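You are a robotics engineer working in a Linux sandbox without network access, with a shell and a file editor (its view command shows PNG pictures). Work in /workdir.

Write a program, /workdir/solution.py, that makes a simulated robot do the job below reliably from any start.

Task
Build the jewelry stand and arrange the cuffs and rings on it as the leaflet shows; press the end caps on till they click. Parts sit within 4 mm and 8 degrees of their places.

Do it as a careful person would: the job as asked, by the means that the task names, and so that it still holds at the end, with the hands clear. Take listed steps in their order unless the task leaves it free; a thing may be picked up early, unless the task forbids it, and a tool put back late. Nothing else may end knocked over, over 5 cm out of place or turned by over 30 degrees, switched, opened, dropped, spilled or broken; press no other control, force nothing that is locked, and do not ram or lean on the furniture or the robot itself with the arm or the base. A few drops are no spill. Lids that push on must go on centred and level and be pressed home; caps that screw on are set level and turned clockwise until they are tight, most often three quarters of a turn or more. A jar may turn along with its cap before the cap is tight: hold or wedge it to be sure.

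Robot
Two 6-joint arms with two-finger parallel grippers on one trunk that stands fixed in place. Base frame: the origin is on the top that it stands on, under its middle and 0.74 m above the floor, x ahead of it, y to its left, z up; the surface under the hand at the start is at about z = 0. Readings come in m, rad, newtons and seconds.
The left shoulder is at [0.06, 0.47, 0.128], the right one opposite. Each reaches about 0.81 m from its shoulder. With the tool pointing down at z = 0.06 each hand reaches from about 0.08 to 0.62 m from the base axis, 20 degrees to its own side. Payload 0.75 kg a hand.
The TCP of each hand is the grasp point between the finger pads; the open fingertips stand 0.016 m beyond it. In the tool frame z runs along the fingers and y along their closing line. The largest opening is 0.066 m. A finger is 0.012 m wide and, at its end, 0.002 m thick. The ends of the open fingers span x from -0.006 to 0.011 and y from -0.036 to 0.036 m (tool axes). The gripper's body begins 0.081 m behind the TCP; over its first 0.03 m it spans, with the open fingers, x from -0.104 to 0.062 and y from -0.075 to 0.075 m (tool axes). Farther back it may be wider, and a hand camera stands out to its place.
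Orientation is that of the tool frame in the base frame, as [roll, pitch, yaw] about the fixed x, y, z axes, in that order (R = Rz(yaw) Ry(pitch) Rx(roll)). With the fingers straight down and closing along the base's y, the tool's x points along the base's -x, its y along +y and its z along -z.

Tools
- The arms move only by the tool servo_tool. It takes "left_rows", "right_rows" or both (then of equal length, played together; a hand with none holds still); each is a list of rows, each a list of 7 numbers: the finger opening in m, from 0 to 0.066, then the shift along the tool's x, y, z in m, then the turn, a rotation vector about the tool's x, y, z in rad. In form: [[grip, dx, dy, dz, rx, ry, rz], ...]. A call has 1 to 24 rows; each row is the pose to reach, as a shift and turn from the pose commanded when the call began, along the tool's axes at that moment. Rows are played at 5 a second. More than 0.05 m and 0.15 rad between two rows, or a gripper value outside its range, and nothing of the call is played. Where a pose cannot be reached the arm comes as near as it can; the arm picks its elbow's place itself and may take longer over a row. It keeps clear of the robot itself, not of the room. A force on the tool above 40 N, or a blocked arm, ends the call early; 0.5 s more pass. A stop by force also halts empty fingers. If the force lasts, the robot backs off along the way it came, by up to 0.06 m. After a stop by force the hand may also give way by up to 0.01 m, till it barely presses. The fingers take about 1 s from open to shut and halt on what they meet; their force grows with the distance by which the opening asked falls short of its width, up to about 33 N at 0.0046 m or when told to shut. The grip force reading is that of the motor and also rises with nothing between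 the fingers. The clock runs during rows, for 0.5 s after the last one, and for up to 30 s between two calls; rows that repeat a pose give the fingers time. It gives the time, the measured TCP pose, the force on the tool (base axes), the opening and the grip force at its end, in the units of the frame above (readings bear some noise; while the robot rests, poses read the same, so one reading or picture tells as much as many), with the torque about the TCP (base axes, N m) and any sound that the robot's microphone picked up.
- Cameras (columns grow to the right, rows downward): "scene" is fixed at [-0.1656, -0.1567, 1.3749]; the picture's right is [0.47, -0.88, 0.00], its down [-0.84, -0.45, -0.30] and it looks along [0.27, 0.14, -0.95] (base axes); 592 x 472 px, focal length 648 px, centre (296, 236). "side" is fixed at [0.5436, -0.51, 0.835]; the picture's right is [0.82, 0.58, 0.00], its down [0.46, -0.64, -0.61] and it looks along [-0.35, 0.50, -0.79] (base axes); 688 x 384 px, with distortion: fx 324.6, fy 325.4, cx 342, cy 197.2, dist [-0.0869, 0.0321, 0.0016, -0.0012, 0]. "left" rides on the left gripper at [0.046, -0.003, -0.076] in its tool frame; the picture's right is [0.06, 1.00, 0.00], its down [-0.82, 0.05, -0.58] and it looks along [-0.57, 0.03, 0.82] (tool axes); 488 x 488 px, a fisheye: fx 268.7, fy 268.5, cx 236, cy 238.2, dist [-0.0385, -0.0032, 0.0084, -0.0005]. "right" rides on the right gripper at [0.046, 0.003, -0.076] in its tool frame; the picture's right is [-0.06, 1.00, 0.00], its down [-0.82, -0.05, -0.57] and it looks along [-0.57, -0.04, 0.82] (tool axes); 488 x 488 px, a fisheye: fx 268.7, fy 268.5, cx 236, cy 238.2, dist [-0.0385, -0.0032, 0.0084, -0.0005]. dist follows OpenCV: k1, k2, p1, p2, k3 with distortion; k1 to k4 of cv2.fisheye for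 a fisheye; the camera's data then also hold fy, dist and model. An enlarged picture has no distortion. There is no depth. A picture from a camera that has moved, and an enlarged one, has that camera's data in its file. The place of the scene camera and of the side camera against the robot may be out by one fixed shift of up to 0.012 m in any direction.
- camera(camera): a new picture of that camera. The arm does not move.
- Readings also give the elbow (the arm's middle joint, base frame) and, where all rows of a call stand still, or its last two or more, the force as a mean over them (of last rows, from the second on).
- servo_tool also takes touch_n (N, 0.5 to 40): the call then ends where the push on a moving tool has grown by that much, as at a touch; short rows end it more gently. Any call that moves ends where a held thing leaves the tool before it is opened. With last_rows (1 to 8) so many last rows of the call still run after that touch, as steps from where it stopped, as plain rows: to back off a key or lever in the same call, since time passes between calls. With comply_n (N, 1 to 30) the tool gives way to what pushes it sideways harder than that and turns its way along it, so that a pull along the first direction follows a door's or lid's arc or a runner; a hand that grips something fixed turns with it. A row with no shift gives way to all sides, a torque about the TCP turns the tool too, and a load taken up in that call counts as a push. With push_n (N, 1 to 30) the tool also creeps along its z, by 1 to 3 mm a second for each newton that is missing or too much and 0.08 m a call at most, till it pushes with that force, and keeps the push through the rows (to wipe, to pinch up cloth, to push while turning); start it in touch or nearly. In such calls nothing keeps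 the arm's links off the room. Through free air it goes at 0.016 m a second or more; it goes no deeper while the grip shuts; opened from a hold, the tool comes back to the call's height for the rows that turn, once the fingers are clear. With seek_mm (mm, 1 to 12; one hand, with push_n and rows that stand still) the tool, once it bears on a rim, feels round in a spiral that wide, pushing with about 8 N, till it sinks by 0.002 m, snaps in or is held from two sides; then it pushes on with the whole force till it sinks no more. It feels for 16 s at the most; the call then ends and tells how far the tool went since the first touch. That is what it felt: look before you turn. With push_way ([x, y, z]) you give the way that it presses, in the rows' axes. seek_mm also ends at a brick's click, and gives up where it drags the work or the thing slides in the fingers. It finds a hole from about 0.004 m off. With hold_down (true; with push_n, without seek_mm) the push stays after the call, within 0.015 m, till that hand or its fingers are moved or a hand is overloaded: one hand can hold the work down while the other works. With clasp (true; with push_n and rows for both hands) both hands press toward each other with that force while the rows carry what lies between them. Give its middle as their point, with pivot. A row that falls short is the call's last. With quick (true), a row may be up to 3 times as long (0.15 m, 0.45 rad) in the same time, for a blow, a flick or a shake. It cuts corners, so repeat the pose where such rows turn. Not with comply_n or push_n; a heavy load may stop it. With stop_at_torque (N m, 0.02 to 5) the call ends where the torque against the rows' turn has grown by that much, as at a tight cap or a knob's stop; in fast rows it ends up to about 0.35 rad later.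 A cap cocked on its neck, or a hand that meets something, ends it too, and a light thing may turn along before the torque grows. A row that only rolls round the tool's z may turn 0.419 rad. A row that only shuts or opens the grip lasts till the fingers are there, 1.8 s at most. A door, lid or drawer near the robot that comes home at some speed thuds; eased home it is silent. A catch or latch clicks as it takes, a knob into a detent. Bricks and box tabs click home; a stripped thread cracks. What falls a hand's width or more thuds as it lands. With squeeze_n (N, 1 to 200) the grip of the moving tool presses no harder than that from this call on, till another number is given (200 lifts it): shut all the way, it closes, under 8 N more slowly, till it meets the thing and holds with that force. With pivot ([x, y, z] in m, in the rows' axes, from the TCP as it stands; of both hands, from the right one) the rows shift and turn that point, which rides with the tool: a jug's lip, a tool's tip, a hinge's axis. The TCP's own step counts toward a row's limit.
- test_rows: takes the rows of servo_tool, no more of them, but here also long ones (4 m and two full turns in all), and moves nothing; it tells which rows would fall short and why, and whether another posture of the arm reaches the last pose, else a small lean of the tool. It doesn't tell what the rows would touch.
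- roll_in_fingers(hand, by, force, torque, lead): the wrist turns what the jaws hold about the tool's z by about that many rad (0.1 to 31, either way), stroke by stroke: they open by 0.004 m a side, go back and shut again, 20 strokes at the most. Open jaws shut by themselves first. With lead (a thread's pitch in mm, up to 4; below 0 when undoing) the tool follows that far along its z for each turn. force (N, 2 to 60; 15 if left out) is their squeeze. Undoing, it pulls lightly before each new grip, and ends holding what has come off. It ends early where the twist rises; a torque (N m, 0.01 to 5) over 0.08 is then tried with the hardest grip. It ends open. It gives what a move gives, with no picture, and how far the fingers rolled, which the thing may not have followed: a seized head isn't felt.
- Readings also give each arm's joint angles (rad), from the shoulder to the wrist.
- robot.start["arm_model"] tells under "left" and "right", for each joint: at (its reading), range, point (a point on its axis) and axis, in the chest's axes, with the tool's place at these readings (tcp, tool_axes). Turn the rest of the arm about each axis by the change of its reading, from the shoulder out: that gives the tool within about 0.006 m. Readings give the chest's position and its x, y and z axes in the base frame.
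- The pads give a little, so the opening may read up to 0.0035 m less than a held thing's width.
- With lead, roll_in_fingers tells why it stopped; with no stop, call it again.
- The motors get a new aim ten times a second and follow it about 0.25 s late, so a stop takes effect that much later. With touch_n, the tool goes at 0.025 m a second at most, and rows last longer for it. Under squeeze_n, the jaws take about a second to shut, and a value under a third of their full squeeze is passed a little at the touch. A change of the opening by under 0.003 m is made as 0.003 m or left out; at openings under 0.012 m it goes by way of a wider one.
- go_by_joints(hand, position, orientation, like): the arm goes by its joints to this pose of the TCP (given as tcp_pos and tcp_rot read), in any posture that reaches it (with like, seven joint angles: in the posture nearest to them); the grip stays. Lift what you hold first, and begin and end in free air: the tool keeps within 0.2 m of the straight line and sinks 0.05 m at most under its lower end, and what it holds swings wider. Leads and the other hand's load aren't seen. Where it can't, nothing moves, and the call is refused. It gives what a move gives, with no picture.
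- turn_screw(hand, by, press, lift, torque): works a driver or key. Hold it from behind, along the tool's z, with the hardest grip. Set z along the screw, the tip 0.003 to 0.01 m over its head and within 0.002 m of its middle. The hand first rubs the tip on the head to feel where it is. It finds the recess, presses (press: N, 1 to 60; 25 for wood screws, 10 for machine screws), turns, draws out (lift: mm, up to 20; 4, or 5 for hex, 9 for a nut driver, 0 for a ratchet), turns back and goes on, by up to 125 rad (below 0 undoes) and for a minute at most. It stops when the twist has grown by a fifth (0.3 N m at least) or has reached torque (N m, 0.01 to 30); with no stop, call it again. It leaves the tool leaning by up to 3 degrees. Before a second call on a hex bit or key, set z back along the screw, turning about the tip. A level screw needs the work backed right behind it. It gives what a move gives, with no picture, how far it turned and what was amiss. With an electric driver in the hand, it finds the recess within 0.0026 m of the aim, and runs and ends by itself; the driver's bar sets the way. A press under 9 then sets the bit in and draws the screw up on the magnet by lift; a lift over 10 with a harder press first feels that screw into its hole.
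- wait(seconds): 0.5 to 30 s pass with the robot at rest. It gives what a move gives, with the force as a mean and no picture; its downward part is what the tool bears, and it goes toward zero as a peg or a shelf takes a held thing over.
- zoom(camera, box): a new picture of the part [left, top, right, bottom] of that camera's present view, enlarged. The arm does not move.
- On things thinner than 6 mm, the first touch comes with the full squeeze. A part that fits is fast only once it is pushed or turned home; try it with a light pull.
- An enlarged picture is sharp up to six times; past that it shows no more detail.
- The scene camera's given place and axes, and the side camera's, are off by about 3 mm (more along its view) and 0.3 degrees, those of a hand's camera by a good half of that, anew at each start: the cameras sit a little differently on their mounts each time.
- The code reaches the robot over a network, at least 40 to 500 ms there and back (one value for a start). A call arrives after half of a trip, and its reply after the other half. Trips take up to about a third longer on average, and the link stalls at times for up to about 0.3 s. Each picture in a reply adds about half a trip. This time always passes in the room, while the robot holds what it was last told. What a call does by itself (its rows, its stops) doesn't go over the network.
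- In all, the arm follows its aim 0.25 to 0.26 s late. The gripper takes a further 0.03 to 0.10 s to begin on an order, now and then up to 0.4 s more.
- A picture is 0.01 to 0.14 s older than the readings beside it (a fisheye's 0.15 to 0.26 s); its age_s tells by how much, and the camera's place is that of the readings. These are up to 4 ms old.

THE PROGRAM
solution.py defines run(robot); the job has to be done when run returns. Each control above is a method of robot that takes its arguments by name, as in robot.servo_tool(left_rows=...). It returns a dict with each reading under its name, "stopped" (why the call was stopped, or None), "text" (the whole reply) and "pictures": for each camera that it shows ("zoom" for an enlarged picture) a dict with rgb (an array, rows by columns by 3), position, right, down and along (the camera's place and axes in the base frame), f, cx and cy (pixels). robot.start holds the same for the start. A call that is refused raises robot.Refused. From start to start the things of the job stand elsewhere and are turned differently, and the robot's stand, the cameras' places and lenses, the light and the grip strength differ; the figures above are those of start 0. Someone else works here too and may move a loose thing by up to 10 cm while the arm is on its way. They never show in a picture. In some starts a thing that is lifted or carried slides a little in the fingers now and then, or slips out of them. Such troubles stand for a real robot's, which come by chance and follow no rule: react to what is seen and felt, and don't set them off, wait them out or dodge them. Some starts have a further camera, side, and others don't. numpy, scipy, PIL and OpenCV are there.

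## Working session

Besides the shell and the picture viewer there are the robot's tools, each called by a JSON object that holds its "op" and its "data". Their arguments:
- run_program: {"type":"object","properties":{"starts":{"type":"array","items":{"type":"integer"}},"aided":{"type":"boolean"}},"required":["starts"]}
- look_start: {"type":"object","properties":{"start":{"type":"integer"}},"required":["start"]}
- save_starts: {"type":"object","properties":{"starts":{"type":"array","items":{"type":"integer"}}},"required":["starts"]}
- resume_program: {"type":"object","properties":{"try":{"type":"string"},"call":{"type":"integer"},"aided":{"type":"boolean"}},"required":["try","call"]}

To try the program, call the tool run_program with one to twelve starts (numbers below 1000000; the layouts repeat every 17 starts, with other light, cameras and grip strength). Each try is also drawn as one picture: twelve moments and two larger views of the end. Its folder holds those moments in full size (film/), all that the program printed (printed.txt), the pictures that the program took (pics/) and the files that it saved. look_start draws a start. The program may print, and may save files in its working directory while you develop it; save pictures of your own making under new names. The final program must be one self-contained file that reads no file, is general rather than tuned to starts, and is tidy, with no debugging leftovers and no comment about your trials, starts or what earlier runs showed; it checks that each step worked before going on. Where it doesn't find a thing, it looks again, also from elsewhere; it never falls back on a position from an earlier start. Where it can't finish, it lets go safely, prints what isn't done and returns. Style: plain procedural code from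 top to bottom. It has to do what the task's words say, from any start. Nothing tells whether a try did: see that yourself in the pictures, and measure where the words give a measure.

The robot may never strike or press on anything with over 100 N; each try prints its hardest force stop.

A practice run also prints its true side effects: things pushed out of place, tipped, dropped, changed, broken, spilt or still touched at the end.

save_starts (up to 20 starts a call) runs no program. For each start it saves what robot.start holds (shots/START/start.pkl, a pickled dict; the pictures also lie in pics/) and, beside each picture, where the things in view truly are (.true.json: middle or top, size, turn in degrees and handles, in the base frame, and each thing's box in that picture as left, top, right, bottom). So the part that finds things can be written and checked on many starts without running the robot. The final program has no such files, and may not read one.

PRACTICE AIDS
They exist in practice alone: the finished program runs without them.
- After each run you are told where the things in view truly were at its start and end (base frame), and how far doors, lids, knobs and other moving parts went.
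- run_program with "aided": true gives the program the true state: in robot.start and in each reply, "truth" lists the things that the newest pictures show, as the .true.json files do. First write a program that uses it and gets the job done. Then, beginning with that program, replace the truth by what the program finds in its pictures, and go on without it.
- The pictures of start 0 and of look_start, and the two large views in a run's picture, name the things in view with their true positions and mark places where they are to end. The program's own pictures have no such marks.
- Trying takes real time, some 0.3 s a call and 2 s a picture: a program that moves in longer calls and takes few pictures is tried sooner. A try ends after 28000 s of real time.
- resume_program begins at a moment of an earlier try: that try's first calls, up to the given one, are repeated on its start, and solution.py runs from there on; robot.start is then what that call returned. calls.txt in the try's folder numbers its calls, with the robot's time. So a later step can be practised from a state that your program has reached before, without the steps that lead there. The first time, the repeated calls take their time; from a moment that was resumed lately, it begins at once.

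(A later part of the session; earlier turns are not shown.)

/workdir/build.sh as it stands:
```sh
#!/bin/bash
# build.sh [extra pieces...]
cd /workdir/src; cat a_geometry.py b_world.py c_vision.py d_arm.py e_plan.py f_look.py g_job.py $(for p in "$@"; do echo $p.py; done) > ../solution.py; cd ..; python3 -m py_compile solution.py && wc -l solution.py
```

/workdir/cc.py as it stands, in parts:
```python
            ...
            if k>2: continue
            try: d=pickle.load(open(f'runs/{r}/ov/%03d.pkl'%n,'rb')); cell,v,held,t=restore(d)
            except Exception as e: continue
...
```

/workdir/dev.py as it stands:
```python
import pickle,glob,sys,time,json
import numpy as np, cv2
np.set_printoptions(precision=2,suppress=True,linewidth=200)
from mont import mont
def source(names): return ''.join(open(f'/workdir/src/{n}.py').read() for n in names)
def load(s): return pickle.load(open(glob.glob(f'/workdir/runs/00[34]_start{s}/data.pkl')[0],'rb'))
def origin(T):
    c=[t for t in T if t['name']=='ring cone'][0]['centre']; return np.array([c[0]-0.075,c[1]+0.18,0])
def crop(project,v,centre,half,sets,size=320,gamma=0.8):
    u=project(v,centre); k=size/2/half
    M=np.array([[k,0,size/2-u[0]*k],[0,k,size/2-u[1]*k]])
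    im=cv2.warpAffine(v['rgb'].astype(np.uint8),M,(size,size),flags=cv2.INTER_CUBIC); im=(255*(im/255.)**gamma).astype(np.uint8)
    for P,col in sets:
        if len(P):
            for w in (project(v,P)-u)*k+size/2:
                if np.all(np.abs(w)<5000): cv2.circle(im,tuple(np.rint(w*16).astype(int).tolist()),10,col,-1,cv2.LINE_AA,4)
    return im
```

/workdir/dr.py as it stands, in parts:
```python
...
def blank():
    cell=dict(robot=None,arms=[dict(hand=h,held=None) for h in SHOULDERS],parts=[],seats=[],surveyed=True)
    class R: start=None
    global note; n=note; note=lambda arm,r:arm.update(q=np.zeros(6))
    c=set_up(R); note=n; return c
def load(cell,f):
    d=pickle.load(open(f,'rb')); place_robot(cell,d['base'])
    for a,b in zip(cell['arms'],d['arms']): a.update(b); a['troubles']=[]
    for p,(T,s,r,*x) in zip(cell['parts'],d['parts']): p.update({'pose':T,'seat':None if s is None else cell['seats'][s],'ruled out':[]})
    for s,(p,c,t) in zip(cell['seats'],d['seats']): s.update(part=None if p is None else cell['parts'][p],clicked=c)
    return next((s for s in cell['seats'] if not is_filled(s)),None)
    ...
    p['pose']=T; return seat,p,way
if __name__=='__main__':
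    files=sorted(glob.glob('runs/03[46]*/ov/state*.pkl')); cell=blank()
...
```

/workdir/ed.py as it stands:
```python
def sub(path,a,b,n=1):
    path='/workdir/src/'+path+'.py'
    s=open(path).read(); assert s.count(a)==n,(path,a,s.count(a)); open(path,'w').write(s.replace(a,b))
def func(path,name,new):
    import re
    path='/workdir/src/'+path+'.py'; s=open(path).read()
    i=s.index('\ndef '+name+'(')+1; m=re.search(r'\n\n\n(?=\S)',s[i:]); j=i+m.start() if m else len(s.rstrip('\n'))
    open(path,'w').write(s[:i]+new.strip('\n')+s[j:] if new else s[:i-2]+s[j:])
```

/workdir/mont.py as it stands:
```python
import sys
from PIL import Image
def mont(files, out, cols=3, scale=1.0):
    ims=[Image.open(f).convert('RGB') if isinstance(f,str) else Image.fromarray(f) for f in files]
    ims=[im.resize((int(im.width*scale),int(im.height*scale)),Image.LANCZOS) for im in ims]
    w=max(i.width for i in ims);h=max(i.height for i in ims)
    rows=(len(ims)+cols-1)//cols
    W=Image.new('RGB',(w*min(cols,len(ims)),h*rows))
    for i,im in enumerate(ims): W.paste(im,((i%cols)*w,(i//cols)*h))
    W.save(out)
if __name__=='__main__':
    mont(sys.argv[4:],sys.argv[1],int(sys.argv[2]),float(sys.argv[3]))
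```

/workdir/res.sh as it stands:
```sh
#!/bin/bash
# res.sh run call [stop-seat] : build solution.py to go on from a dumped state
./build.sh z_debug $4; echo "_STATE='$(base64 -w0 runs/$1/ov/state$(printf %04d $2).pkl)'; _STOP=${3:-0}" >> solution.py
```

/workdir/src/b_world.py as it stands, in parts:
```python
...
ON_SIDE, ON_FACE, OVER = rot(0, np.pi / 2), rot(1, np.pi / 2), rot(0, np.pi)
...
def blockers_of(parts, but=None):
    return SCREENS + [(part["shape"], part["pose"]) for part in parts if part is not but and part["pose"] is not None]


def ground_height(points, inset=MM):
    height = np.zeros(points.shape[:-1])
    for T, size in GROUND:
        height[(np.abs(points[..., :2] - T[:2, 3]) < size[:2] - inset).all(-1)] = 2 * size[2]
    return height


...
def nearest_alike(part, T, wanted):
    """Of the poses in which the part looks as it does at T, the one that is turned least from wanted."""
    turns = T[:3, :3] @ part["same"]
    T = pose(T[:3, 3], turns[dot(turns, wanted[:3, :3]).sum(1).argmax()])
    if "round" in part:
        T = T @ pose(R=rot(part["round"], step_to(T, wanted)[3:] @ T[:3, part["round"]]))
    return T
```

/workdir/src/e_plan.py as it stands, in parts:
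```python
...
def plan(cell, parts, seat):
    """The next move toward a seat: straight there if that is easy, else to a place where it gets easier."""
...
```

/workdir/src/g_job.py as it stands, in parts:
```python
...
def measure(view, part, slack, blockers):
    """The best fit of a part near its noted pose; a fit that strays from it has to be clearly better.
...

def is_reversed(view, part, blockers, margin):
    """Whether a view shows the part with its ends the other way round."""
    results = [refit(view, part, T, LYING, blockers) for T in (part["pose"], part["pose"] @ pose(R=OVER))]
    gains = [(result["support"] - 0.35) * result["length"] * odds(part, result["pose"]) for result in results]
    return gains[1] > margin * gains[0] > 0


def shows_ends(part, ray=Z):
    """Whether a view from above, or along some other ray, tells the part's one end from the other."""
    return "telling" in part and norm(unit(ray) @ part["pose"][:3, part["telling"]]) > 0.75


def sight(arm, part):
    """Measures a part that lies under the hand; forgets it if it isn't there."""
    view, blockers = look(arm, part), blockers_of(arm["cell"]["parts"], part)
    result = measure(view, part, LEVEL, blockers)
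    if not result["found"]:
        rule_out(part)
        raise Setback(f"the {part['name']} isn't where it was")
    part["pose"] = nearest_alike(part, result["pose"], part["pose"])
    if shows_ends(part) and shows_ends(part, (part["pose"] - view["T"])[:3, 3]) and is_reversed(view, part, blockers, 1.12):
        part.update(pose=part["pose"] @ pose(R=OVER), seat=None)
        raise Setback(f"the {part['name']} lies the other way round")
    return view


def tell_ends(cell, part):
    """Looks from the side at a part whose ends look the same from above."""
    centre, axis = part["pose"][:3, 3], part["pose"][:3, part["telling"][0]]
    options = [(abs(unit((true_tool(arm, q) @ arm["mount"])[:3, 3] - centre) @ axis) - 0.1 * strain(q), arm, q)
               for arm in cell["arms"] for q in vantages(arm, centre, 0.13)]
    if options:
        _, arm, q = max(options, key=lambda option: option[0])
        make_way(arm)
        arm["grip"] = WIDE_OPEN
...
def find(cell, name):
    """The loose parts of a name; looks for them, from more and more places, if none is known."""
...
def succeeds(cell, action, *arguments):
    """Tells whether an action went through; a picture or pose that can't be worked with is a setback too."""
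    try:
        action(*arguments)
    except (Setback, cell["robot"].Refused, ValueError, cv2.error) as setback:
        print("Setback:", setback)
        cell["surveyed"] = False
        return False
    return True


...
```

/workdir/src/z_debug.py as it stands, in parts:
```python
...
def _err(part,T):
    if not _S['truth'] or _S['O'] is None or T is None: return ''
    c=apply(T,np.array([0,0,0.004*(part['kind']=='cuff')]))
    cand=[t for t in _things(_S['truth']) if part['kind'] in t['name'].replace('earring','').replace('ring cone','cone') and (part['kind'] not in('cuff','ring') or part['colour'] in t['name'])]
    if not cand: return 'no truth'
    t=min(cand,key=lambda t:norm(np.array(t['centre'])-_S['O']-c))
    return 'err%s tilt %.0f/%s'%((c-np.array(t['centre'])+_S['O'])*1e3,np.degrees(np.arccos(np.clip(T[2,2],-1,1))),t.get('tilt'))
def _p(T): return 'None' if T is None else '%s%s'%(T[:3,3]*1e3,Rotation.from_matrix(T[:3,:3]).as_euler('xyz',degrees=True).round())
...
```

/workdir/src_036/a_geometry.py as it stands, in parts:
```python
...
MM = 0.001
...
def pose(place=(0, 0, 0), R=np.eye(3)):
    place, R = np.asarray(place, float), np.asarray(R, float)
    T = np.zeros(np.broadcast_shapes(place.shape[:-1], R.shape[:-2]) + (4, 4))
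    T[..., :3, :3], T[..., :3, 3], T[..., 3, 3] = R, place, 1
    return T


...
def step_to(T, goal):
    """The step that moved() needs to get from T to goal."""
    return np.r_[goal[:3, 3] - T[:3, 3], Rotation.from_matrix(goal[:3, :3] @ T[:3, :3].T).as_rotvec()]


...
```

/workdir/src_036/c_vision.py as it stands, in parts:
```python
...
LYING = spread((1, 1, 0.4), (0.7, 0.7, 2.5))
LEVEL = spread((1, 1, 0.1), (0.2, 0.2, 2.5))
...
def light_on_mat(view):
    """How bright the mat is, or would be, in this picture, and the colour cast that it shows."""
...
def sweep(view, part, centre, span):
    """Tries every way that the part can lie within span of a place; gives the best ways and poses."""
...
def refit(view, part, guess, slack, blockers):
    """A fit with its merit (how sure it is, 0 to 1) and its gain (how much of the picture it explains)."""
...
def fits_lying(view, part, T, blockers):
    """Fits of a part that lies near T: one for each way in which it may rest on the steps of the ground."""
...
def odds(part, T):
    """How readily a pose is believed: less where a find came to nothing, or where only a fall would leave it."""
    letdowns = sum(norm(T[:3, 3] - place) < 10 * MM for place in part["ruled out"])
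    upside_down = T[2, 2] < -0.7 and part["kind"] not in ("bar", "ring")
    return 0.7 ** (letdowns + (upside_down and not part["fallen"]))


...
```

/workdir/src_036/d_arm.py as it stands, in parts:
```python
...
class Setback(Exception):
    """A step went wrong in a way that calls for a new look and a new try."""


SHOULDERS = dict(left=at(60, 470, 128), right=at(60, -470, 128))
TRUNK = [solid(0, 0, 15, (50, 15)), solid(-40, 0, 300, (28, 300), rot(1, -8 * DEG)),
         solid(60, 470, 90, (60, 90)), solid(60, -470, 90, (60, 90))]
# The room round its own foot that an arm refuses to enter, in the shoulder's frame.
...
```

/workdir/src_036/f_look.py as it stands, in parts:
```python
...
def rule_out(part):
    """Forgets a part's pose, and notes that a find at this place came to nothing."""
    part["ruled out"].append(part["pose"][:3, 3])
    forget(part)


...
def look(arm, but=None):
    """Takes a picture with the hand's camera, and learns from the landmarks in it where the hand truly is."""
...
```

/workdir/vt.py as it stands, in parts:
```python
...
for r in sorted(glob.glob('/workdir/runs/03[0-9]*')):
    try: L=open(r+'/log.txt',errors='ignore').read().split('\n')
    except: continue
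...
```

```bash
cd /workdir; cat > ol.py <<'E'
from dr import *
import dr,re
def getview(d):
    rgb=cv2.imdecode(d['png'],1).astype(np.float32)
    v=dict(T=d['T'],doubt=d['doubt'],f=d['f'],rgb=rgb,centre=d['centre'],fisheye=d['fisheye'],tone=cv2.GaussianBlur(np.sqrt(rgb+10),(0,0),0.7),free=np.unpackbits(d['free'])[:488*488].reshape(488,488),tool=d['tool'])
    v['light']=light_on_mat(v); return v
cell=blank()
if __name__=='__main__':
  for r in sorted(sum((glob.glob('runs/'+a+'*') for a in sys.argv[1:]),[])):
    L=open(r+'/log.txt',errors='ignore').read().split('\n')
    for i,l in enumerate(L):
        m=re.match(r'\d+\s+sight (\d+) (\w+ \w+) ([\d.]+)/([\d.]+)',l)
        if not m or any('PUT' in x and 'seated' in x for x in L[i+1:i+2]): continue
        if float(m[4])>0.56 and '037' not in r or 'bar' in m[2]: continue
        try: d=pickle.load(open(r+'/ov/%03d.pkl'%int(m[1]),'rb'))
        except Exception: continue
        for p,(n,T) in zip(cell['parts'],d['parts']): p['pose']=T; p['seat']=None
        P=[p for p in cell['parts'] if p['name']==m[2] and p['pose'] is not None]
        if not P: continue
        p=min(P,key=lambda p:norm(p['pose'][:3,3]-d['tool'][:3,3]))
        if ground_height(p['pose'][:3,3])>0.02: continue
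        v=getview(d); B=blockers_of(cell['parts'],p); a=measure(v,p,LEVEL,B); t=time.time()
        alt=[x for _,T in sweep(v,p,p['pose'][:3,3],8*MM) for x in fits_lying(v,p,T,B)]
        alt=[x for x in alt if norm(step_to(nearest_alike(p,x['pose'],a['pose']),a['pose'])[3:])>0.8]
        b=max(alt,key=lambda x:x['support']+x['weakest']) if alt else None
        if b: print(r[5:],m[1],m[2],'%.2f/%.2f g%.3f'%(a['support'],a['weakest'],a['gain']),'alt %.2f/%.2f g%.3f'%(b['support'],b['weakest'],b['gain']),'tilt %.0f'%np.degrees(np.arccos(b['pose'][2,2])),l[l.find('tilt'):] if 'tilt' in l else '-','d %+.2f'%((b['support']+b['weakest']-a['support']-a['weakest'])/2),flush=True)
E
export OMP_NUM_THREADS=1 OPENBLAS_NUM_THREADS=1; (timeout 500 python3 ol.py 034 032 > ol2.txt 2>&1 &); timeout 500 python3 ol.py 037 036 031 > ol1.txt 2>&1; grep 037 ol1.txt; cat ol1.txt ol2.txt | grep -v ^037 | wc -l; cat ol1.txt ol2.txt | grep -v ^037| awk '{print $NF,$0}' | sort -rn | head -30
```

```text
037_start1108 326 gold cap 0.72/0.69 g0.130 alt 0.71/0.66 g0.147 tilt 90 tilt 91/90 d -0.02
037_start1108 332 gold cap 0.80/0.76 g0.168 alt 0.80/0.75 g0.170 tilt 90 tilt 89/90 d -0.00
037_start1108 335 gold cap 0.80/0.74 g0.150 alt 0.81/0.75 g0.160 tilt 90 tilt 89/90 d +0.01
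037_start1108 359 gold cap 0.67/0.54 g0.074 alt 0.73/0.70 g0.107 tilt 0 tilt 90/180 d +0.10
037_start1108 363 gold cap 0.48/0.26 g0.025 alt 0.76/0.70 g0.162 tilt 180 tilt 90/180 d +0.36
037_start1108 367 gold cap 0.69/0.38 g0.080 alt 0.91/0.89 g0.193 tilt 1 tilt 89/180 d +0.37
037_start1108 372 gold cap 0.55/0.31 g0.032 alt 0.90/0.82 g0.142 tilt 2 tilt 89/180 d +0.44
037_start1108 396 gold cap 0.50/0.31 g0.037 alt 0.75/0.67 g0.156 tilt 180 tilt 89/180 d +0.30
037_start1108 399 gold cap 0.75/0.74 g0.104 alt 0.91/0.88 g0.166 tilt 0 tilt 88/180 d +0.15
037_start1108 403 gold cap 0.71/0.70 g0.089 alt 0.88/0.87 g0.162 tilt 0 tilt 88/180 d +0.17
037_start1108 481 gold cap 0.64/0.54 g0.104 alt 0.93/0.93 g0.186 tilt 90 tilt 4/90 d +0.34
037_start1108 502 gold cap 0.50/0.47 g0.078 alt 0.78/0.76 g0.172 tilt 89 tilt 91/90 d +0.28
037_start1108 509 gold cap 0.74/0.71 g0.170 alt 0.50/0.36 g0.052 tilt 0 tilt 90/90 d -0.29
200
-0.00 036_start1100 73 walnut upright 0.75/0.45 g0.144 alt 0.75/0.44 g0.140 tilt 90 tilt 89/87 d -0.00
-0.00 032_start1085 104 walnut upright 0.58/0.51 g0.112 alt 0.57/0.53 g0.085 tilt 180 tilt 0/0 d -0.00
-0.00 032_start1079 674 silver ring 0.38/0.33 g0.016 alt 0.39/0.32 g0.010 tilt 90 tilt 17/0 d -0.00
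-0.00 032_start1076 702 silver ring 0.00/0.00 g-0.058 alt 0.00/0.00 g-0.046 tilt 90 - d -0.00
-0.00 031_start1066 88 walnut upright 0.63/0.56 g0.159 alt 0.62/0.56 g0.143 tilt 89 tilt 88/87 d -0.00
+0.53 036_start1108 871 gold cap 0.31/0.18 g-0.014 alt 0.79/0.77 g0.157 tilt 91 - d +0.53
+0.50 034_start1087 802 silver ring 0.44/0.39 g0.028 alt 0.93/0.91 g0.118 tilt 34 tilt 90/35 d +0.50
+0.41 036_start1108 382 gold cap 0.28/0.26 g-0.009 alt 0.80/0.57 g0.132 tilt 91 - d +0.41
+0.39 036_start1108 683 gold cap 0.67/0.13 g0.031 alt 0.82/0.76 g0.153 tilt 88 - d +0.39
+0.39 034_start1087 795 silver ring 0.50/0.47 g0.043 alt 0.88/0.87 g0.121 tilt 33 tilt 90/35 d +0.39
+0.36 031_start1070 739 silver ring 0.42/0.35 g0.024 alt 0.79/0.70 g0.110 tilt 34 tilt 90/35 d +0.36
+0.28 036_start1108 777 gold cap 0.28/0.19 g-0.013 alt 0.58/0.46 g0.048 tilt 0 - d +0.28
+0.27 031_start1070 743 silver ring 0.51/0.46 g0.055 alt 0.78/0.73 g0.117 tilt 35 tilt 90/35 d +0.27
+0.25 031_start1073 972 pink dish 0.59/0.54 g0.077 alt 0.83/0.81 g0.090 tilt 180 tilt 1/0 d +0.25
+0.24 034_start1090 804 pink dish 0.58/0.51 g0.060 alt 0.80/0.77 g0.083 tilt 179 tilt 1/0 d +0.24
+0.23 031_start1068 69 walnut upright 0.67/0.44 g0.117 alt 0.80/0.78 g0.206 tilt 180 tilt 0/0 d +0.23
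+0.21 036_start1107 857 pink dish 0.62/0.54 g0.100 alt 0.80/0.78 g0.116 tilt 179 tilt 1/0 d +0.21
+0.21 036_start1100 771 pink dish 0.60/0.53 g0.095 alt 0.79/0.77 g0.111 tilt 180 tilt 1/0 d +0.21
+0.20 031_start1069 820 pink dish 0.62/0.54 g0.099 alt 0.80/0.77 g0.109 tilt 179 tilt 1/0 d +0.20
+0.20 031_start1068 72 walnut upright 0.69/0.41 g0.121 alt 0.78/0.72 g0.196 tilt 180 tilt 0/0 d +0.20
+0.19 034_start1094 117 walnut upright 0.70/0.34 g0.098 alt 0.81/0.62 g0.210 tilt 89 tilt 92/90 d +0.19
+0.17 031_start1066 91 walnut upright 0.63/0.52 g0.134 alt 0.77/0.73 g0.196 tilt 93 tilt 88/87 d +0.17
+0.15 036_start1108 677 gold cap 0.51/0.23 g0.019 alt 0.56/0.49 g0.062 tilt 0 tilt 91/90 d +0.15
+0.15 036_start1103 838 pink dish 0.56/0.53 g0.106 alt 0.72/0.68 g0.121 tilt 179 tilt 0/0 d +0.15
+0.15 036_start1103 832 pink dish 0.61/0.54 g0.123 alt 0.74/0.72 g0.137 tilt 179 tilt 0/0 d +0.15
+0.15 034_start1097 932 pink dish 0.69/0.56 g0.065 alt 0.81/0.73 g0.069 tilt 180 tilt 0/0 d +0.15
+0.13 036_start1100 77 walnut upright 0.70/0.41 g0.117 alt 0.75/0.64 g0.183 tilt 90 tilt 88/87 d +0.13
+0.12 032_start1083 74 walnut upright 0.75/0.46 g0.128 alt 0.78/0.67 g0.190 tilt 90 tilt 89/87 d +0.12
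+0.11 036_start1110 891 pink dish 0.61/0.51 g0.069 alt 0.75/0.60 g0.068 tilt 180 tilt 1/0 d +0.11
+0.11 034_start1094 161 walnut upright 0.66/0.38 g0.115 alt 0.72/0.54 g0.163 tilt 90 tilt 90/90 d +0.11
```

```bash
cd /workdir; grep -a "sight 117\|flip 117\|sight 161\|flip 161" runs/034_start1094/log.txt | cut -c1-220;  grep -a "sight 69 \|flip 69 \|sight 72 " runs/031_start1068/log.txt | cut -c1-220; grep -a "sight 91 \|flip 91 " runs/031_start1066/log.txt | cut -c1-220; grep -a "sight 771 \|flip 771 " runs/036_start1100/log.txt | cut -c1-220; python3 mont.py m.png 2 0.7 runs/034_start1094/ov/117.jpg runs/031_start1068/ov/069.jpg runs/031_start1066/ov/091.jpg runs/036_start1100/ov/771.jpg
```

```text
213   sight 117 walnut upright 0.66/0.26 0.51/0.24 0.70/0.34 0.73/0.38 0.66/0.26 moved [ 0.1 -0.7  0.1 -1.2 -1.2  0.2] [-137.3  -42.7   27. ][  92.    0. -135.] err[-8.3  8.3 -0. ] tilt 92/90
271   sight 161 walnut upright 0.66/0.38 0.67/0.42 0.66/0.38 moved [-0.3  0.2  0.2 -0.3 -0.2  0. ] [-128.2  -51.2   26.7][-90.  -0.  45.] err[ 0.8 -0.2 -0.3] tilt 90/90
140   flip 69 walnut upright top 1.17 False
140   sight 69 walnut upright 0.58/0.44 0.68/0.45 0.06/0.02 0.06/0.02 0.06/0.02 0.06/0.02 0.72/0.55 0.68/0.44 0.68/0.45 0.80/0.78 moved [1.  0.6 0.1 0.1 0.4 0.5] [-186.7  176.8   64. ][ 0. -0. -0.] err[ 0.3 -0.2 -0. ] ti
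143   sight 72 walnut upright 0.54/0.30 0.68/0.40 0.06/0.02 0.06/0.02 0.06/0.02 0.06/0.02 0.71/0.49 0.68/0.40 0.68/0.40 0.78/0.74 moved [-0.4  0.2  0.4  0.   0.2  0.1] [-187.1  177.    64.4][ 0. -0.  0.] err[-0.1 -0.   0
210   sight 91 walnut upright 0.62/0.51 0.70/0.55 0.63/0.51 moved [ 0.2 -0.3  0.7 -0.5  0.1  0.1] [ -1.3 226.3  28.4][88. -0. -1.] err[-0.3  1.3 -1.6] tilt 88/87
1201   flip 771 pink dish top 0.93 False
1201   sight 771 pink dish 0.60/0.53 0.61/0.54 0.61/0.54 0.61/0.54 0.79/0.76 moved [ 0.   0.1  0.1 -0.1  0.1 -0. ] [-133.9  -59.4   22.3][-0. -0. -0.] err[ 0.1 -0.4  0.3] tilt 1/0
```

View /workdir/m.png

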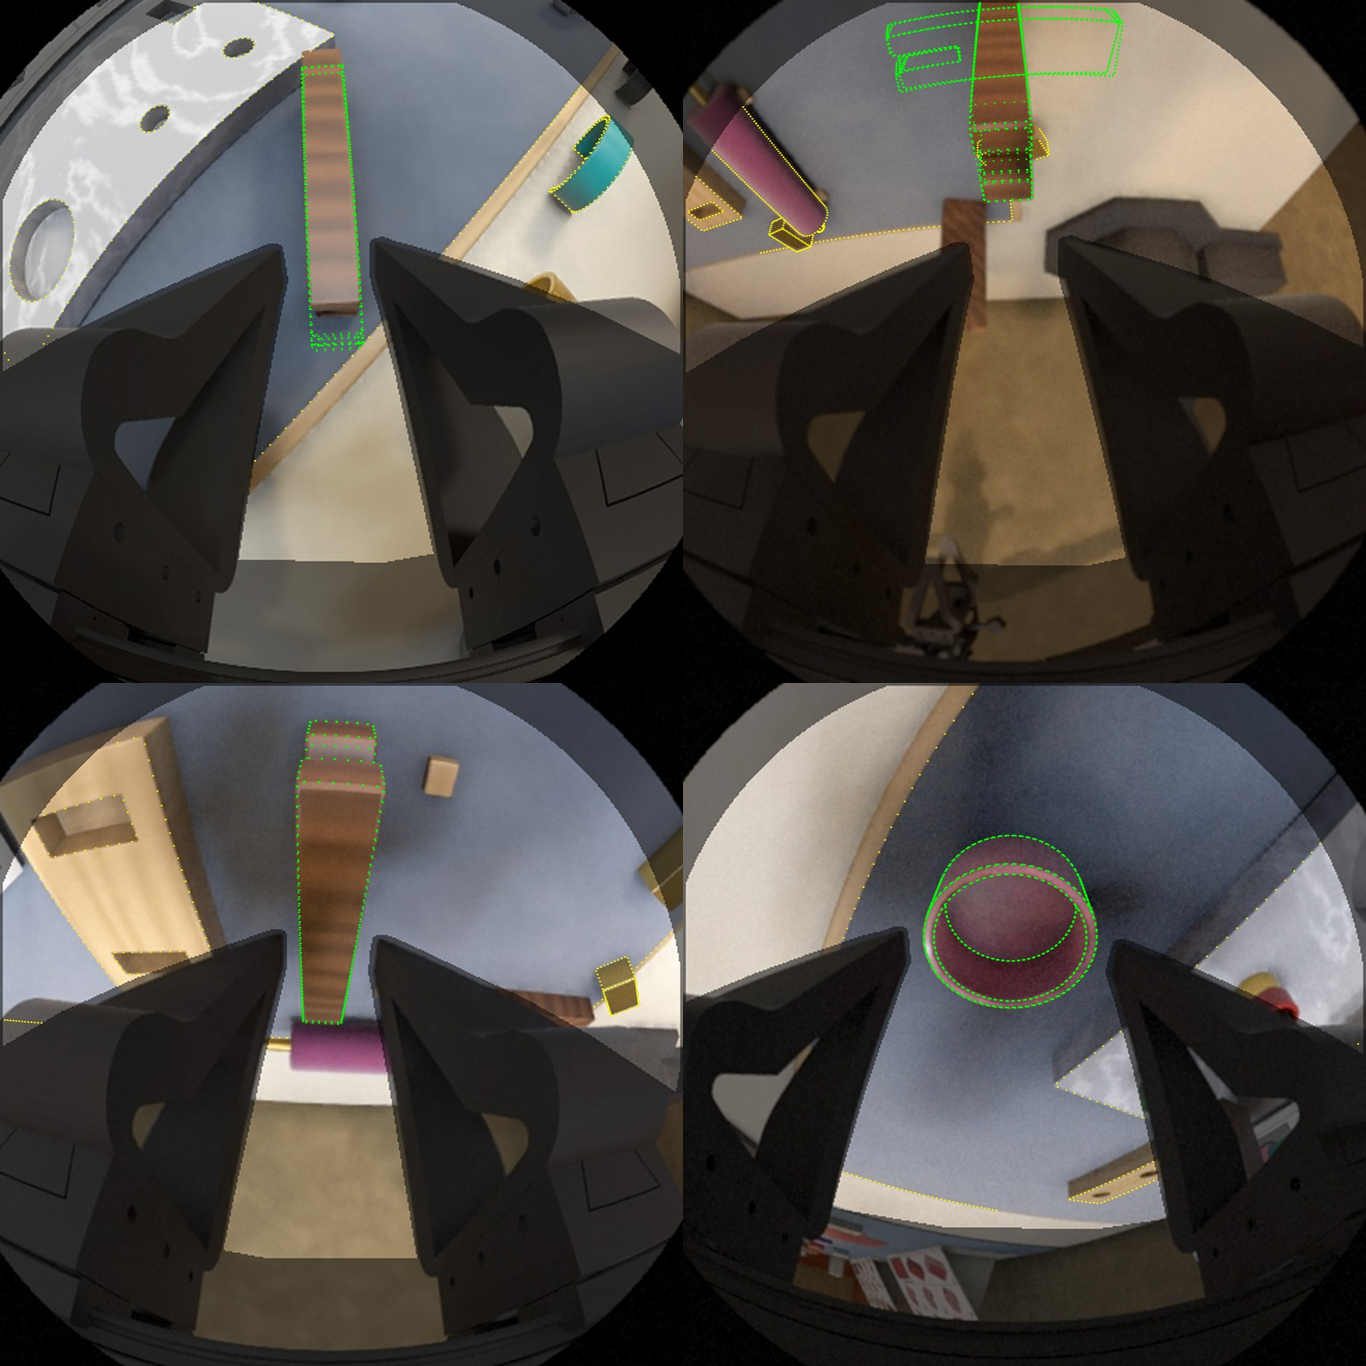

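```bash
cd /workdir; python3 - <<'E'
s=open('ol.py').read()
s=s.replace("alt=[x for x in alt if norm(step_to(nearest_alike(p,x['pose'],a['pose']),a['pose'])[3:])>0.8]","alt=[x for x in alt if abs(x['pose'][2,:3]@nearest_alike(p,a['pose'],x['pose'])[2,:3])<0.9]")
s=s.replace("'d %+.2f'%((b['support']+b['weakest']-a['support']-a['weakest'])/2)","'d %+.2f'%(b['support']-a['support'])")
open('ol.py','w').write(s)
E
export OMP_NUM_THREADS=1 OPENBLAS_NUM_THREADS=1; (timeout 500 python3 ol.py 034 032 > ol2.txt 2>&1 &); timeout 500 python3 ol.py 037 036 031 > ol1.txt 2>&1; sleep 5; cat ol1.txt ol2.txt | wc -l; cat ol1.txt ol2.txt | awk '{print $NF+0,$0}' | sort -rg | head -36
```

```text
134
0.51 036_start1108 382 gold cap 0.28/0.26 g-0.009 alt 0.80/0.57 g0.132 tilt 91 - d +0.51
0.49 034_start1087 802 silver ring 0.44/0.39 g0.028 alt 0.93/0.91 g0.118 tilt 34 tilt 90/35 d +0.49
0.48 036_start1108 871 gold cap 0.31/0.18 g-0.014 alt 0.79/0.77 g0.157 tilt 91 - d +0.48
0.38 034_start1087 795 silver ring 0.50/0.47 g0.043 alt 0.88/0.87 g0.121 tilt 33 tilt 90/35 d +0.38
0.38 031_start1070 739 silver ring 0.42/0.35 g0.024 alt 0.79/0.70 g0.110 tilt 34 tilt 90/35 d +0.38
0.36 037_start1108 372 gold cap 0.55/0.31 g0.032 alt 0.90/0.82 g0.142 tilt 2 tilt 89/180 d +0.36
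0.29 037_start1108 481 gold cap 0.64/0.54 g0.104 alt 0.93/0.93 g0.186 tilt 90 tilt 4/90 d +0.29
0.29 036_start1108 777 gold cap 0.28/0.19 g-0.013 alt 0.58/0.46 g0.048 tilt 0 - d +0.29
0.28 037_start1108 363 gold cap 0.48/0.26 g0.025 alt 0.76/0.70 g0.162 tilt 180 tilt 90/180 d +0.28
0.28 031_start1070 743 silver ring 0.51/0.46 g0.055 alt 0.78/0.73 g0.117 tilt 35 tilt 90/35 d +0.28
0.24 037_start1108 396 gold cap 0.50/0.31 g0.037 alt 0.75/0.67 g0.156 tilt 180 tilt 89/180 d +0.24
0.22 037_start1108 367 gold cap 0.69/0.38 g0.080 alt 0.91/0.89 g0.193 tilt 1 tilt 89/180 d +0.22
0.17 037_start1108 403 gold cap 0.71/0.70 g0.089 alt 0.88/0.87 g0.162 tilt 0 tilt 88/180 d +0.17
0.16 034_start1094 635 gold ring 0.01/0.00 g-0.034 alt 0.17/0.02 g-0.017 tilt 90 - d +0.16
0.15 037_start1108 399 gold cap 0.75/0.74 g0.104 alt 0.91/0.88 g0.166 tilt 0 tilt 88/180 d +0.15
0.11 032_start1079 907 pink dish 0.63/0.51 g0.110 alt 0.74/0.55 g0.090 tilt 161 tilt 19/20 d +0.11
0.09 036_start1108 1817 pink dish 0.62/0.55 g0.095 alt 0.72/0.63 g0.082 tilt 165 tilt 15/16 d +0.09
0.08 036_start1108 1820 pink dish 0.60/0.52 g0.097 alt 0.68/0.59 g0.075 tilt 165 tilt 15/16 d +0.08
0.08 036_start1101 730 pink dish 0.62/0.54 g0.111 alt 0.71/0.59 g0.085 tilt 164 tilt 15/16 d +0.08
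0.05 037_start1108 359 gold cap 0.67/0.54 g0.074 alt 0.73/0.70 g0.107 tilt 0 tilt 90/180 d +0.05
0.05 036_start1108 677 gold cap 0.51/0.23 g0.019 alt 0.56/0.49 g0.062 tilt 0 tilt 91/90 d +0.05
0.05 031_start1073 564 black cuff 0.03/0.02 g-0.072 alt 0.07/0.06 g-0.042 tilt 0 - d +0.05
0.04 036_start1098 787 pink dish 0.61/0.49 g0.075 alt 0.64/0.49 g0.054 tilt 161 tilt 20/21 d +0.04
0.02 034_start1091 727 gold cap 0.03/0.02 g-0.034 alt 0.05/0.03 g-0.027 tilt 90 - d +0.02
0.01 032_start1079 674 silver ring 0.38/0.33 g0.016 alt 0.39/0.32 g0.010 tilt 90 tilt 17/0 d +0.01
0 032_start1076 702 silver ring 0.00/0.00 g-0.058 alt 0.00/0.00 g-0.046 tilt 90 - d +0.00
0 031_start1068 661 silver ring 0.54/0.48 g0.056 alt 0.54/0.16 g0.004 tilt 90 tilt 25/30 d -0.00
-0.01 037_start1108 502 gold cap 0.50/0.47 g0.078 alt 0.49/0.38 g0.048 tilt 1 tilt 91/90 d -0.01
-0.03 031_start1073 822 silver ring 0.51/0.45 g0.046 alt 0.47/0.45 g0.030 tilt 90 tilt 1/0 d -0.03
-0.06 034_start1089 583 silver ring 0.45/0.37 g0.031 alt 0.39/0.28 g0.008 tilt 89 tilt 0/0 d -0.06
-0.07 034_start1090 678 silver ring 0.56/0.47 g0.042 alt 0.48/0.36 g0.014 tilt 90 tilt 0/0 d -0.07
-0.09 034_start1088 656 silver ring 0.47/0.42 g0.039 alt 0.38/0.36 g0.013 tilt 90 tilt 0/0 d -0.09
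-0.1 036_start1106 669 silver ring 0.42/0.37 g0.029 alt 0.32/0.29 g0.002 tilt 90 tilt 0/0 d -0.10
-0.1 036_start1103 242 gold cap 0.60/0.56 g0.098 alt 0.49/0.34 g0.042 tilt 91 tilt 0/0 d -0.10
-0.1 031_start1072 629 silver ring 0.50/0.48 g0.058 alt 0.40/0.34 g0.018 tilt 89 tilt 0/0 d -0.10
-0.11 036_start1107 814 green ring 0.45/0.42 g0.033 alt 0.35/0.31 g0.005 tilt 90 tilt 0/0 d -0.11
```

```bash
cd /workdir; cat > e3.py <<'E'
from ed import *
sub('d_arm','''    """A step went wrong in a way that calls for a new look and a new try."""
''','''    """A step went wrong in a way that calls for a new look and a new try."""


class Surprise(Setback):
    """A close look has shown that a part lies otherwise than was thought; that calls only for a new plan."""
''')
func('g_job','is_reversed','''
def evidence_for(part, result):
    return (result["support"] - 0.35) * result["length"] * odds(part, result["pose"])


def is_reversed(view, part, blockers, margin):
    """Whether a view shows the part with its ends the other way round."""
    results = [refit(view, part, T, LYING, blockers) for T in (part["pose"], part["pose"] @ pose(R=OVER))]
    return evidence_for(part, results[1]) > margin * evidence_for(part, results[0]) > 0
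''')
func('g_job','sight','''
def sight(arm, part):
    """Measures a part that lies under the hand; forgets it if it isn't there."""
    view, blockers = look(arm, part), blockers_of(arm["cell"]["parts"], part)
    result = measure(view, part, LEVEL, blockers)
    if result["weakest"] < 0.56 and not part["seat"]:
        others = [other for _, T in sweep(view, part, part["pose"][:3, 3], 8 * MM)
                  for other in fits_lying(view, part, T, blockers) if other["support"] > 0.7]
        best = max([result, *others], key=lambda other: evidence_for(part, other))
        if best is not result and evidence_for(part, best) > 1.6 * evidence_for(part, result):
            part["pose"] = best["pose"]
            raise Surprise(f"the {part['name']} lies otherwise than it seemed")
    if not result["found"]:
        rule_out(part)
        raise Setback(f"the {part['name']} isn't where it was")
    part["pose"] = nearest_alike(part, result["pose"], part["pose"])
    ray = (part["pose"] - view["T"])[:3, 3]
    if shows_ends(part) and shows_ends(part, ray) and is_reversed(view, part, blockers, 1.12):
        part.update(pose=part["pose"] @ pose(R=OVER), seat=None)
        raise Setback(f"the {part['name']} lies the other way round")
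    return view
''')
sub('g_job','''        cell["surveyed"] = False
        return False''','''        cell["surveyed"] &= isinstance(setback, Surprise)
        return False''')
E
python3 e3.py; cat > ol2.py <<'E'
from ol import *
import dr
for r in sorted(sum((glob.glob('runs/'+a+'*') for a in sys.argv[1:]),[])):
    L=open(r+'/log.txt',errors='ignore').read().split('\n')
    for i,l in enumerate(L):
        m=re.match(r'\d+\s+sight (\d+) (\w+ \w+) ([\d.]+)/([\d.]+)',l)
        if not m or any('PUT' in x and 'seated' in x for x in L[i+1:i+2]): continue
        if float(m[4])>0.58: continue
        try: d=pickle.load(open(r+'/ov/%03d.pkl'%int(m[1]),'rb'))
        except Exception: continue
        for p,(n,T) in zip(cell['parts'],d['parts']): p['pose']=T; p['seat']=None; p['ruled out']=[]
        P=[p for p in cell['parts'] if p['name']==m[2] and p['pose'] is not None]
        if not P: continue
        p=min(P,key=lambda p:norm(p['pose'][:3,3]-d['tool'][:3,3])); T=p['pose']
        if T[2,3]>0.08: continue
        v=getview(d); dr.look=lambda *a:v; t=time.time()
        try: sight(dict(cell=cell),p); print('ok %.1f'%(time.time()-t),m[2],flush=True)
        except Setback as e: print(r[5:],m[1],e,m[3],m[4],*([] if p['pose'] is None else [(step_to(T,nearest_alike(p,p['pose'],T))*np.r_[[1e3]*3,[57.3]*3]).round(),'tilt %.0f'%np.degrees(np.arccos(p['pose'][2,2]))]),l[l.find('err'):] if 'tilt' in l else '-',flush=True)
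E
export OMP_NUM_THREADS=1 OPENBLAS_NUM_THREADS=1; (timeout 550 python3 ol2.py 034 032 > ol2.txt 2>&1 &); timeout 550 python3 ol2.py 037 036 031 > ol1.txt 2>&1; sleep 10; cat ol1.txt ol2.txt | grep -c ^ok; cat ol1.txt ol2.txt | grep ^ok | sort -k2 -rn | head -3; cat ol1.txt ol2.txt | grep -v ^ok
```

```text
595
ok 2.0 pink dish
ok 1.8 pink dish
ok 1.8 pink dish
031_start1070 739 the silver ring lies otherwise than it seemed 0.41 0.34 [ -0.   1.  -2. -55. -10.  -8.] tilt 34 err[-1.3  1.8  0.4] tilt 90/35
031_start1070 743 the silver ring lies otherwise than it seemed 0.51 0.47 [ -0.  -1.  -1. -55.  -8.  -8.] tilt 35 err[-1.4 -0.2  0.5] tilt 90/35
031_start1072 258 the gold cap isn't where it was 0.01 0.01 -
031_start1073 564 the black cuff isn't where it was 0.03 0.02 -
036_start1098 132 the velvet bar isn't where it was 0.04 0.01 -
036_start1108 382 the gold cap lies otherwise than it seemed 0.18 0.16 [ -4.  -7.  -7. -74.  75. -38.] tilt 90 -
036_start1108 677 the gold cap lies otherwise than it seemed 0.51 0.23 [ 7. -8.  0.  0. -0.  0.] tilt 91 err[-8.4  7.8 -0.3] tilt 91/90
036_start1108 683 the gold cap isn't where it was 0.41 0.09 -
036_start1108 777 the gold cap isn't where it was 0.15 0.10 -
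036_start1108 871 the gold cap lies otherwise than it seemed 0.23 0.16 [  -0.   10.  -10.   93.  -86. -127.] tilt 90 -
037_start1108 363 the gold cap lies otherwise than it seemed 0.48 0.26 [ 0.  4. -3.  5. 90. -0.] tilt 180 err[-3.4 -0.5  3. ] tilt 90/180
037_start1108 367 the gold cap lies otherwise than it seemed 0.52 0.31 [  4.   0.  -4.  -3. -89.  -1.] tilt 1 err[ 1.6 -1.  -0.1] tilt 89/180
037_start1108 372 the gold cap lies otherwise than it seemed 0.55 0.30 [ -0.   1.   0.  -5. -91.   0.] tilt 2 err[ 2.9 -0.7 -2.4] tilt 89/180
037_start1108 396 the gold cap lies otherwise than it seemed 0.50 0.31 [-2.  1.  2.  4. 91. -0.] tilt 180 err[ 0.6  1.6 -2.5] tilt 89/180
037_start1108 481 the gold cap lies otherwise than it seemed 0.40 0.32 [-6.  5.  3. 65. 64. -0.] tilt 91 err[ 4.4 -6.9 -2.1] tilt 4/90
037_start1108 502 the gold cap lies otherwise than it seemed 0.50 0.47 [  -0.    1.   -0.    2.   -3. -180.] tilt 89 err[-0.5  0.3 -0.4] tilt 91/90
032_start1076 702 the silver ring isn't where it was 0.00 0.00 -
032_start1081 162 the velvet bar isn't where it was 0.06 0.03 -
034_start1087 795 the silver ring lies otherwise than it seemed 0.38 0.28 [  1.  -1.  -1. -57.  -1.  -0.] tilt 33 err[-0.1 -2.6  0.5] tilt 90/35
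034_start1087 802 the silver ring lies otherwise than it seemed 0.44 0.39 [  0.   5.  -1. -55.   2.   2.] tilt 35 err[-0.1 -0.9 -0.4] tilt 90/35
034_start1091 727 the gold cap isn't where it was 0.03 0.02 -
034_start1094 132 the walnut upright lies otherwise than it seemed 0.60 0.16 [10. -9. -1.  2.  0. -0.] tilt 90 -
034_start1094 635 the gold ring isn't where it was 0.01 0.00 -
```

```bash
cd /workdir; ./res.sh 036_start1108 323 5; ./build.sh >/dev/null; awk 'length>120 {print FILENAME": "FNR": "length": "$0}' src/[a-g]_*.py; ./res.sh 036_start1108 323 5
```

```text
2205 solution.py
src/c_vision.py: 351: 121:                     belief = odds(part, result["pose"]) * (0.75 if ground_height(result["pose"][:3, 3]) > 20 * MM else 1)
src/d_arm.py: 47: 121:              lattice((-104, -45, 4), (-24, 24, 3), (-150, -81, 3)), lattice((-32, 32, 2), (-35, 35, 3), (-200, -130, 3))]
src/d_arm.py: 157: 123:         rows = np.c_[np.full(len(batch), arm["grip"]), steps[:, :3, 3], Rotation.from_matrix(steps[:, :3, :3]).as_rotvec()]
src/e_plan.py: 94: 124:             for R in (closing[axis] @ rot(1, np.arange(-180, 180, 10)[:, None] * DEG) @ DOWN @ HALF_TURN).reshape(-1, 3, 3):
src/e_plan.py: 116: 122:         cost = (strain(q[:, 0]) + strain(q[:, 3])) / 2 + (tilts[index] / (40 * DEG)) ** 2 + 9 * tools[index][:, 2, 1] ** 2
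src/e_plan.py: 127: 123:             cost += 1.5 * (norm(apart[:, :3, 3], axis=1) < 60 * MM) * (np.trace(apart, 0, 1, 2) > 2 + 2 * np.cos(45 * DEG))
2205 solution.py
```

{"op": "resume_program", "data": {"try": "036_start1108", "call": 323, "aided": true}}

```text
start 1108: the program ran to its end; ended at 867 s after 140 calls; force stops 0; side effects: none; picture: runs/038_start1108/film.png
truly, at the start (base frame, m): walnut upright middle [0.442, 0.389, 0.064], turned -38.0 degrees; walnut upright middle [0.112, 0.279, 0.008], turned 19.0 degrees; velvet bar middle [0.36, 0.305, 0.025], turned -90.0 degrees; gold cuff middle [0.221, -0.003, 0.033], turned -130.0 degrees; silver cuff middle [0.415, -0.216, 0.033], turned -2.0 degrees; black cuff middle [0.277, -0.117, 0.033], turned -26.0 degrees; teal cuff middle [0.29, -0.263, 0.033], turned -90.0 degrees; ring cone middle [0.45, -0.12, 0.047], turned -90.0 degrees; ring cone middle [0.45, -0.175, 0.047], turned -90.0 degrees; gold ring middle [0.287, -0.344, 0.005], turned 177.0 degrees; red ring middle [0.292, -0.191, 0.014], turned 134.0 degrees; silver ring middle [0.188, -0.138, 0.014], turned 138.0 degrees; green ring middle [0.211, -0.296, 0.014], turned -177.0 degrees; pink earring dish middle [0.174, 0.17, 0.019], turned 153.0 degrees; brass end cap middle [0.209, 0.067, 0.016], turned 47.0 degrees; brass end cap middle [0.235, 0.323, 0.016], turned 81.0 degrees
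truly, at the end (base frame, m): walnut upright middle [0.41, -0.026, 0.071], turned -90.0 degrees; walnut upright middle [0.411, 0.146, 0.071], turned 90.0 degrees; velvet bar middle [0.41, 0.06, 0.098], turned -90.0 degrees; gold cuff middle [0.221, -0.003, 0.033], turned -130.0 degrees; silver cuff middle [0.415, -0.216, 0.033], turned -2.0 degrees; black cuff middle [0.277, -0.117, 0.033], turned -26.0 degrees; teal cuff middle [0.29, -0.263, 0.033], turned -90.0 degrees; ring cone middle [0.45, -0.12, 0.047], turned -90.0 degrees; ring cone middle [0.45, -0.175, 0.047], turned -90.0 degrees; gold ring middle [0.287, -0.344, 0.005], turned 177.0 degrees; red ring middle [0.292, -0.191, 0.014], turned 134.0 degrees; silver ring middle [0.188, -0.138, 0.014], turned 138.0 degrees; green ring middle [0.211, -0.296, 0.014], turned -177.0 degrees; pink earring dish middle [0.173, 0.17, 0.019], turned 154.0 degrees; brass end cap middle [0.411, 0.146, 0.123], turned 90.0 degrees; brass end cap middle [0.41, -0.026, 0.123], turned -90.0 degrees
solution.py:2023: UserWarning: Gimbal lock detected. Setting third angle to zero since it is not possible to uniquely determine all angles.
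  f=globals()[name]; globals()[name]=lambda *a,**k:w(f,*a,**k)
Setback: the gold cap lies otherwise than it seemed
```

```bash
cd /workdir; grep -a -h "CRASH" runs/03[1-8]*/log.txt | cut -c1-200 | head; cat lf.py | head -30; ls shots | tr '\n' ' '; ls *.png | tr '\n' ' '; python3 -m pyflakes solution.py 2>&1 | head -5
```

```text
from dev import *
exec(source(['a_geometry','b_world','c_vision']))
cams=pickle.load(open('ba.pkl','rb'))[1]
ims=[]
for s in range(17):
    d=load(s); O=origin(d['truth'])
    v=stitch(d['scene'],[t for t in d['tiles'] if t],cams[s])
    yy,zz=np.meshgrid(np.linspace(0.0,-0.21,380),np.linspace(-0.06,-0.175,200))
    P=apply(LEAFLET,np.stack([np.full_like(yy,-0.01),yy,zz],-1).reshape(-1,3)).reshape(200,380,3)
    im=np.clip(sample(v['rgb'],project(v,P)),0,255).astype(np.uint8)
    ims.append(im)
mont(ims,'v/m.png',4)
0 1 10 11 12 13 14 15 16 2 3 4 5 6 7 8 9 m.png 
python3.13: No module named pyflakes
```

```bash
cd /workdir; export OMP_NUM_THREADS=1; timeout 200 python3 lf.py 2>&1 | tail -3; python3 -c "
from PIL import Image; print(Image.open('v/m.png').size)"
```

```text
(1520, 1000)
```

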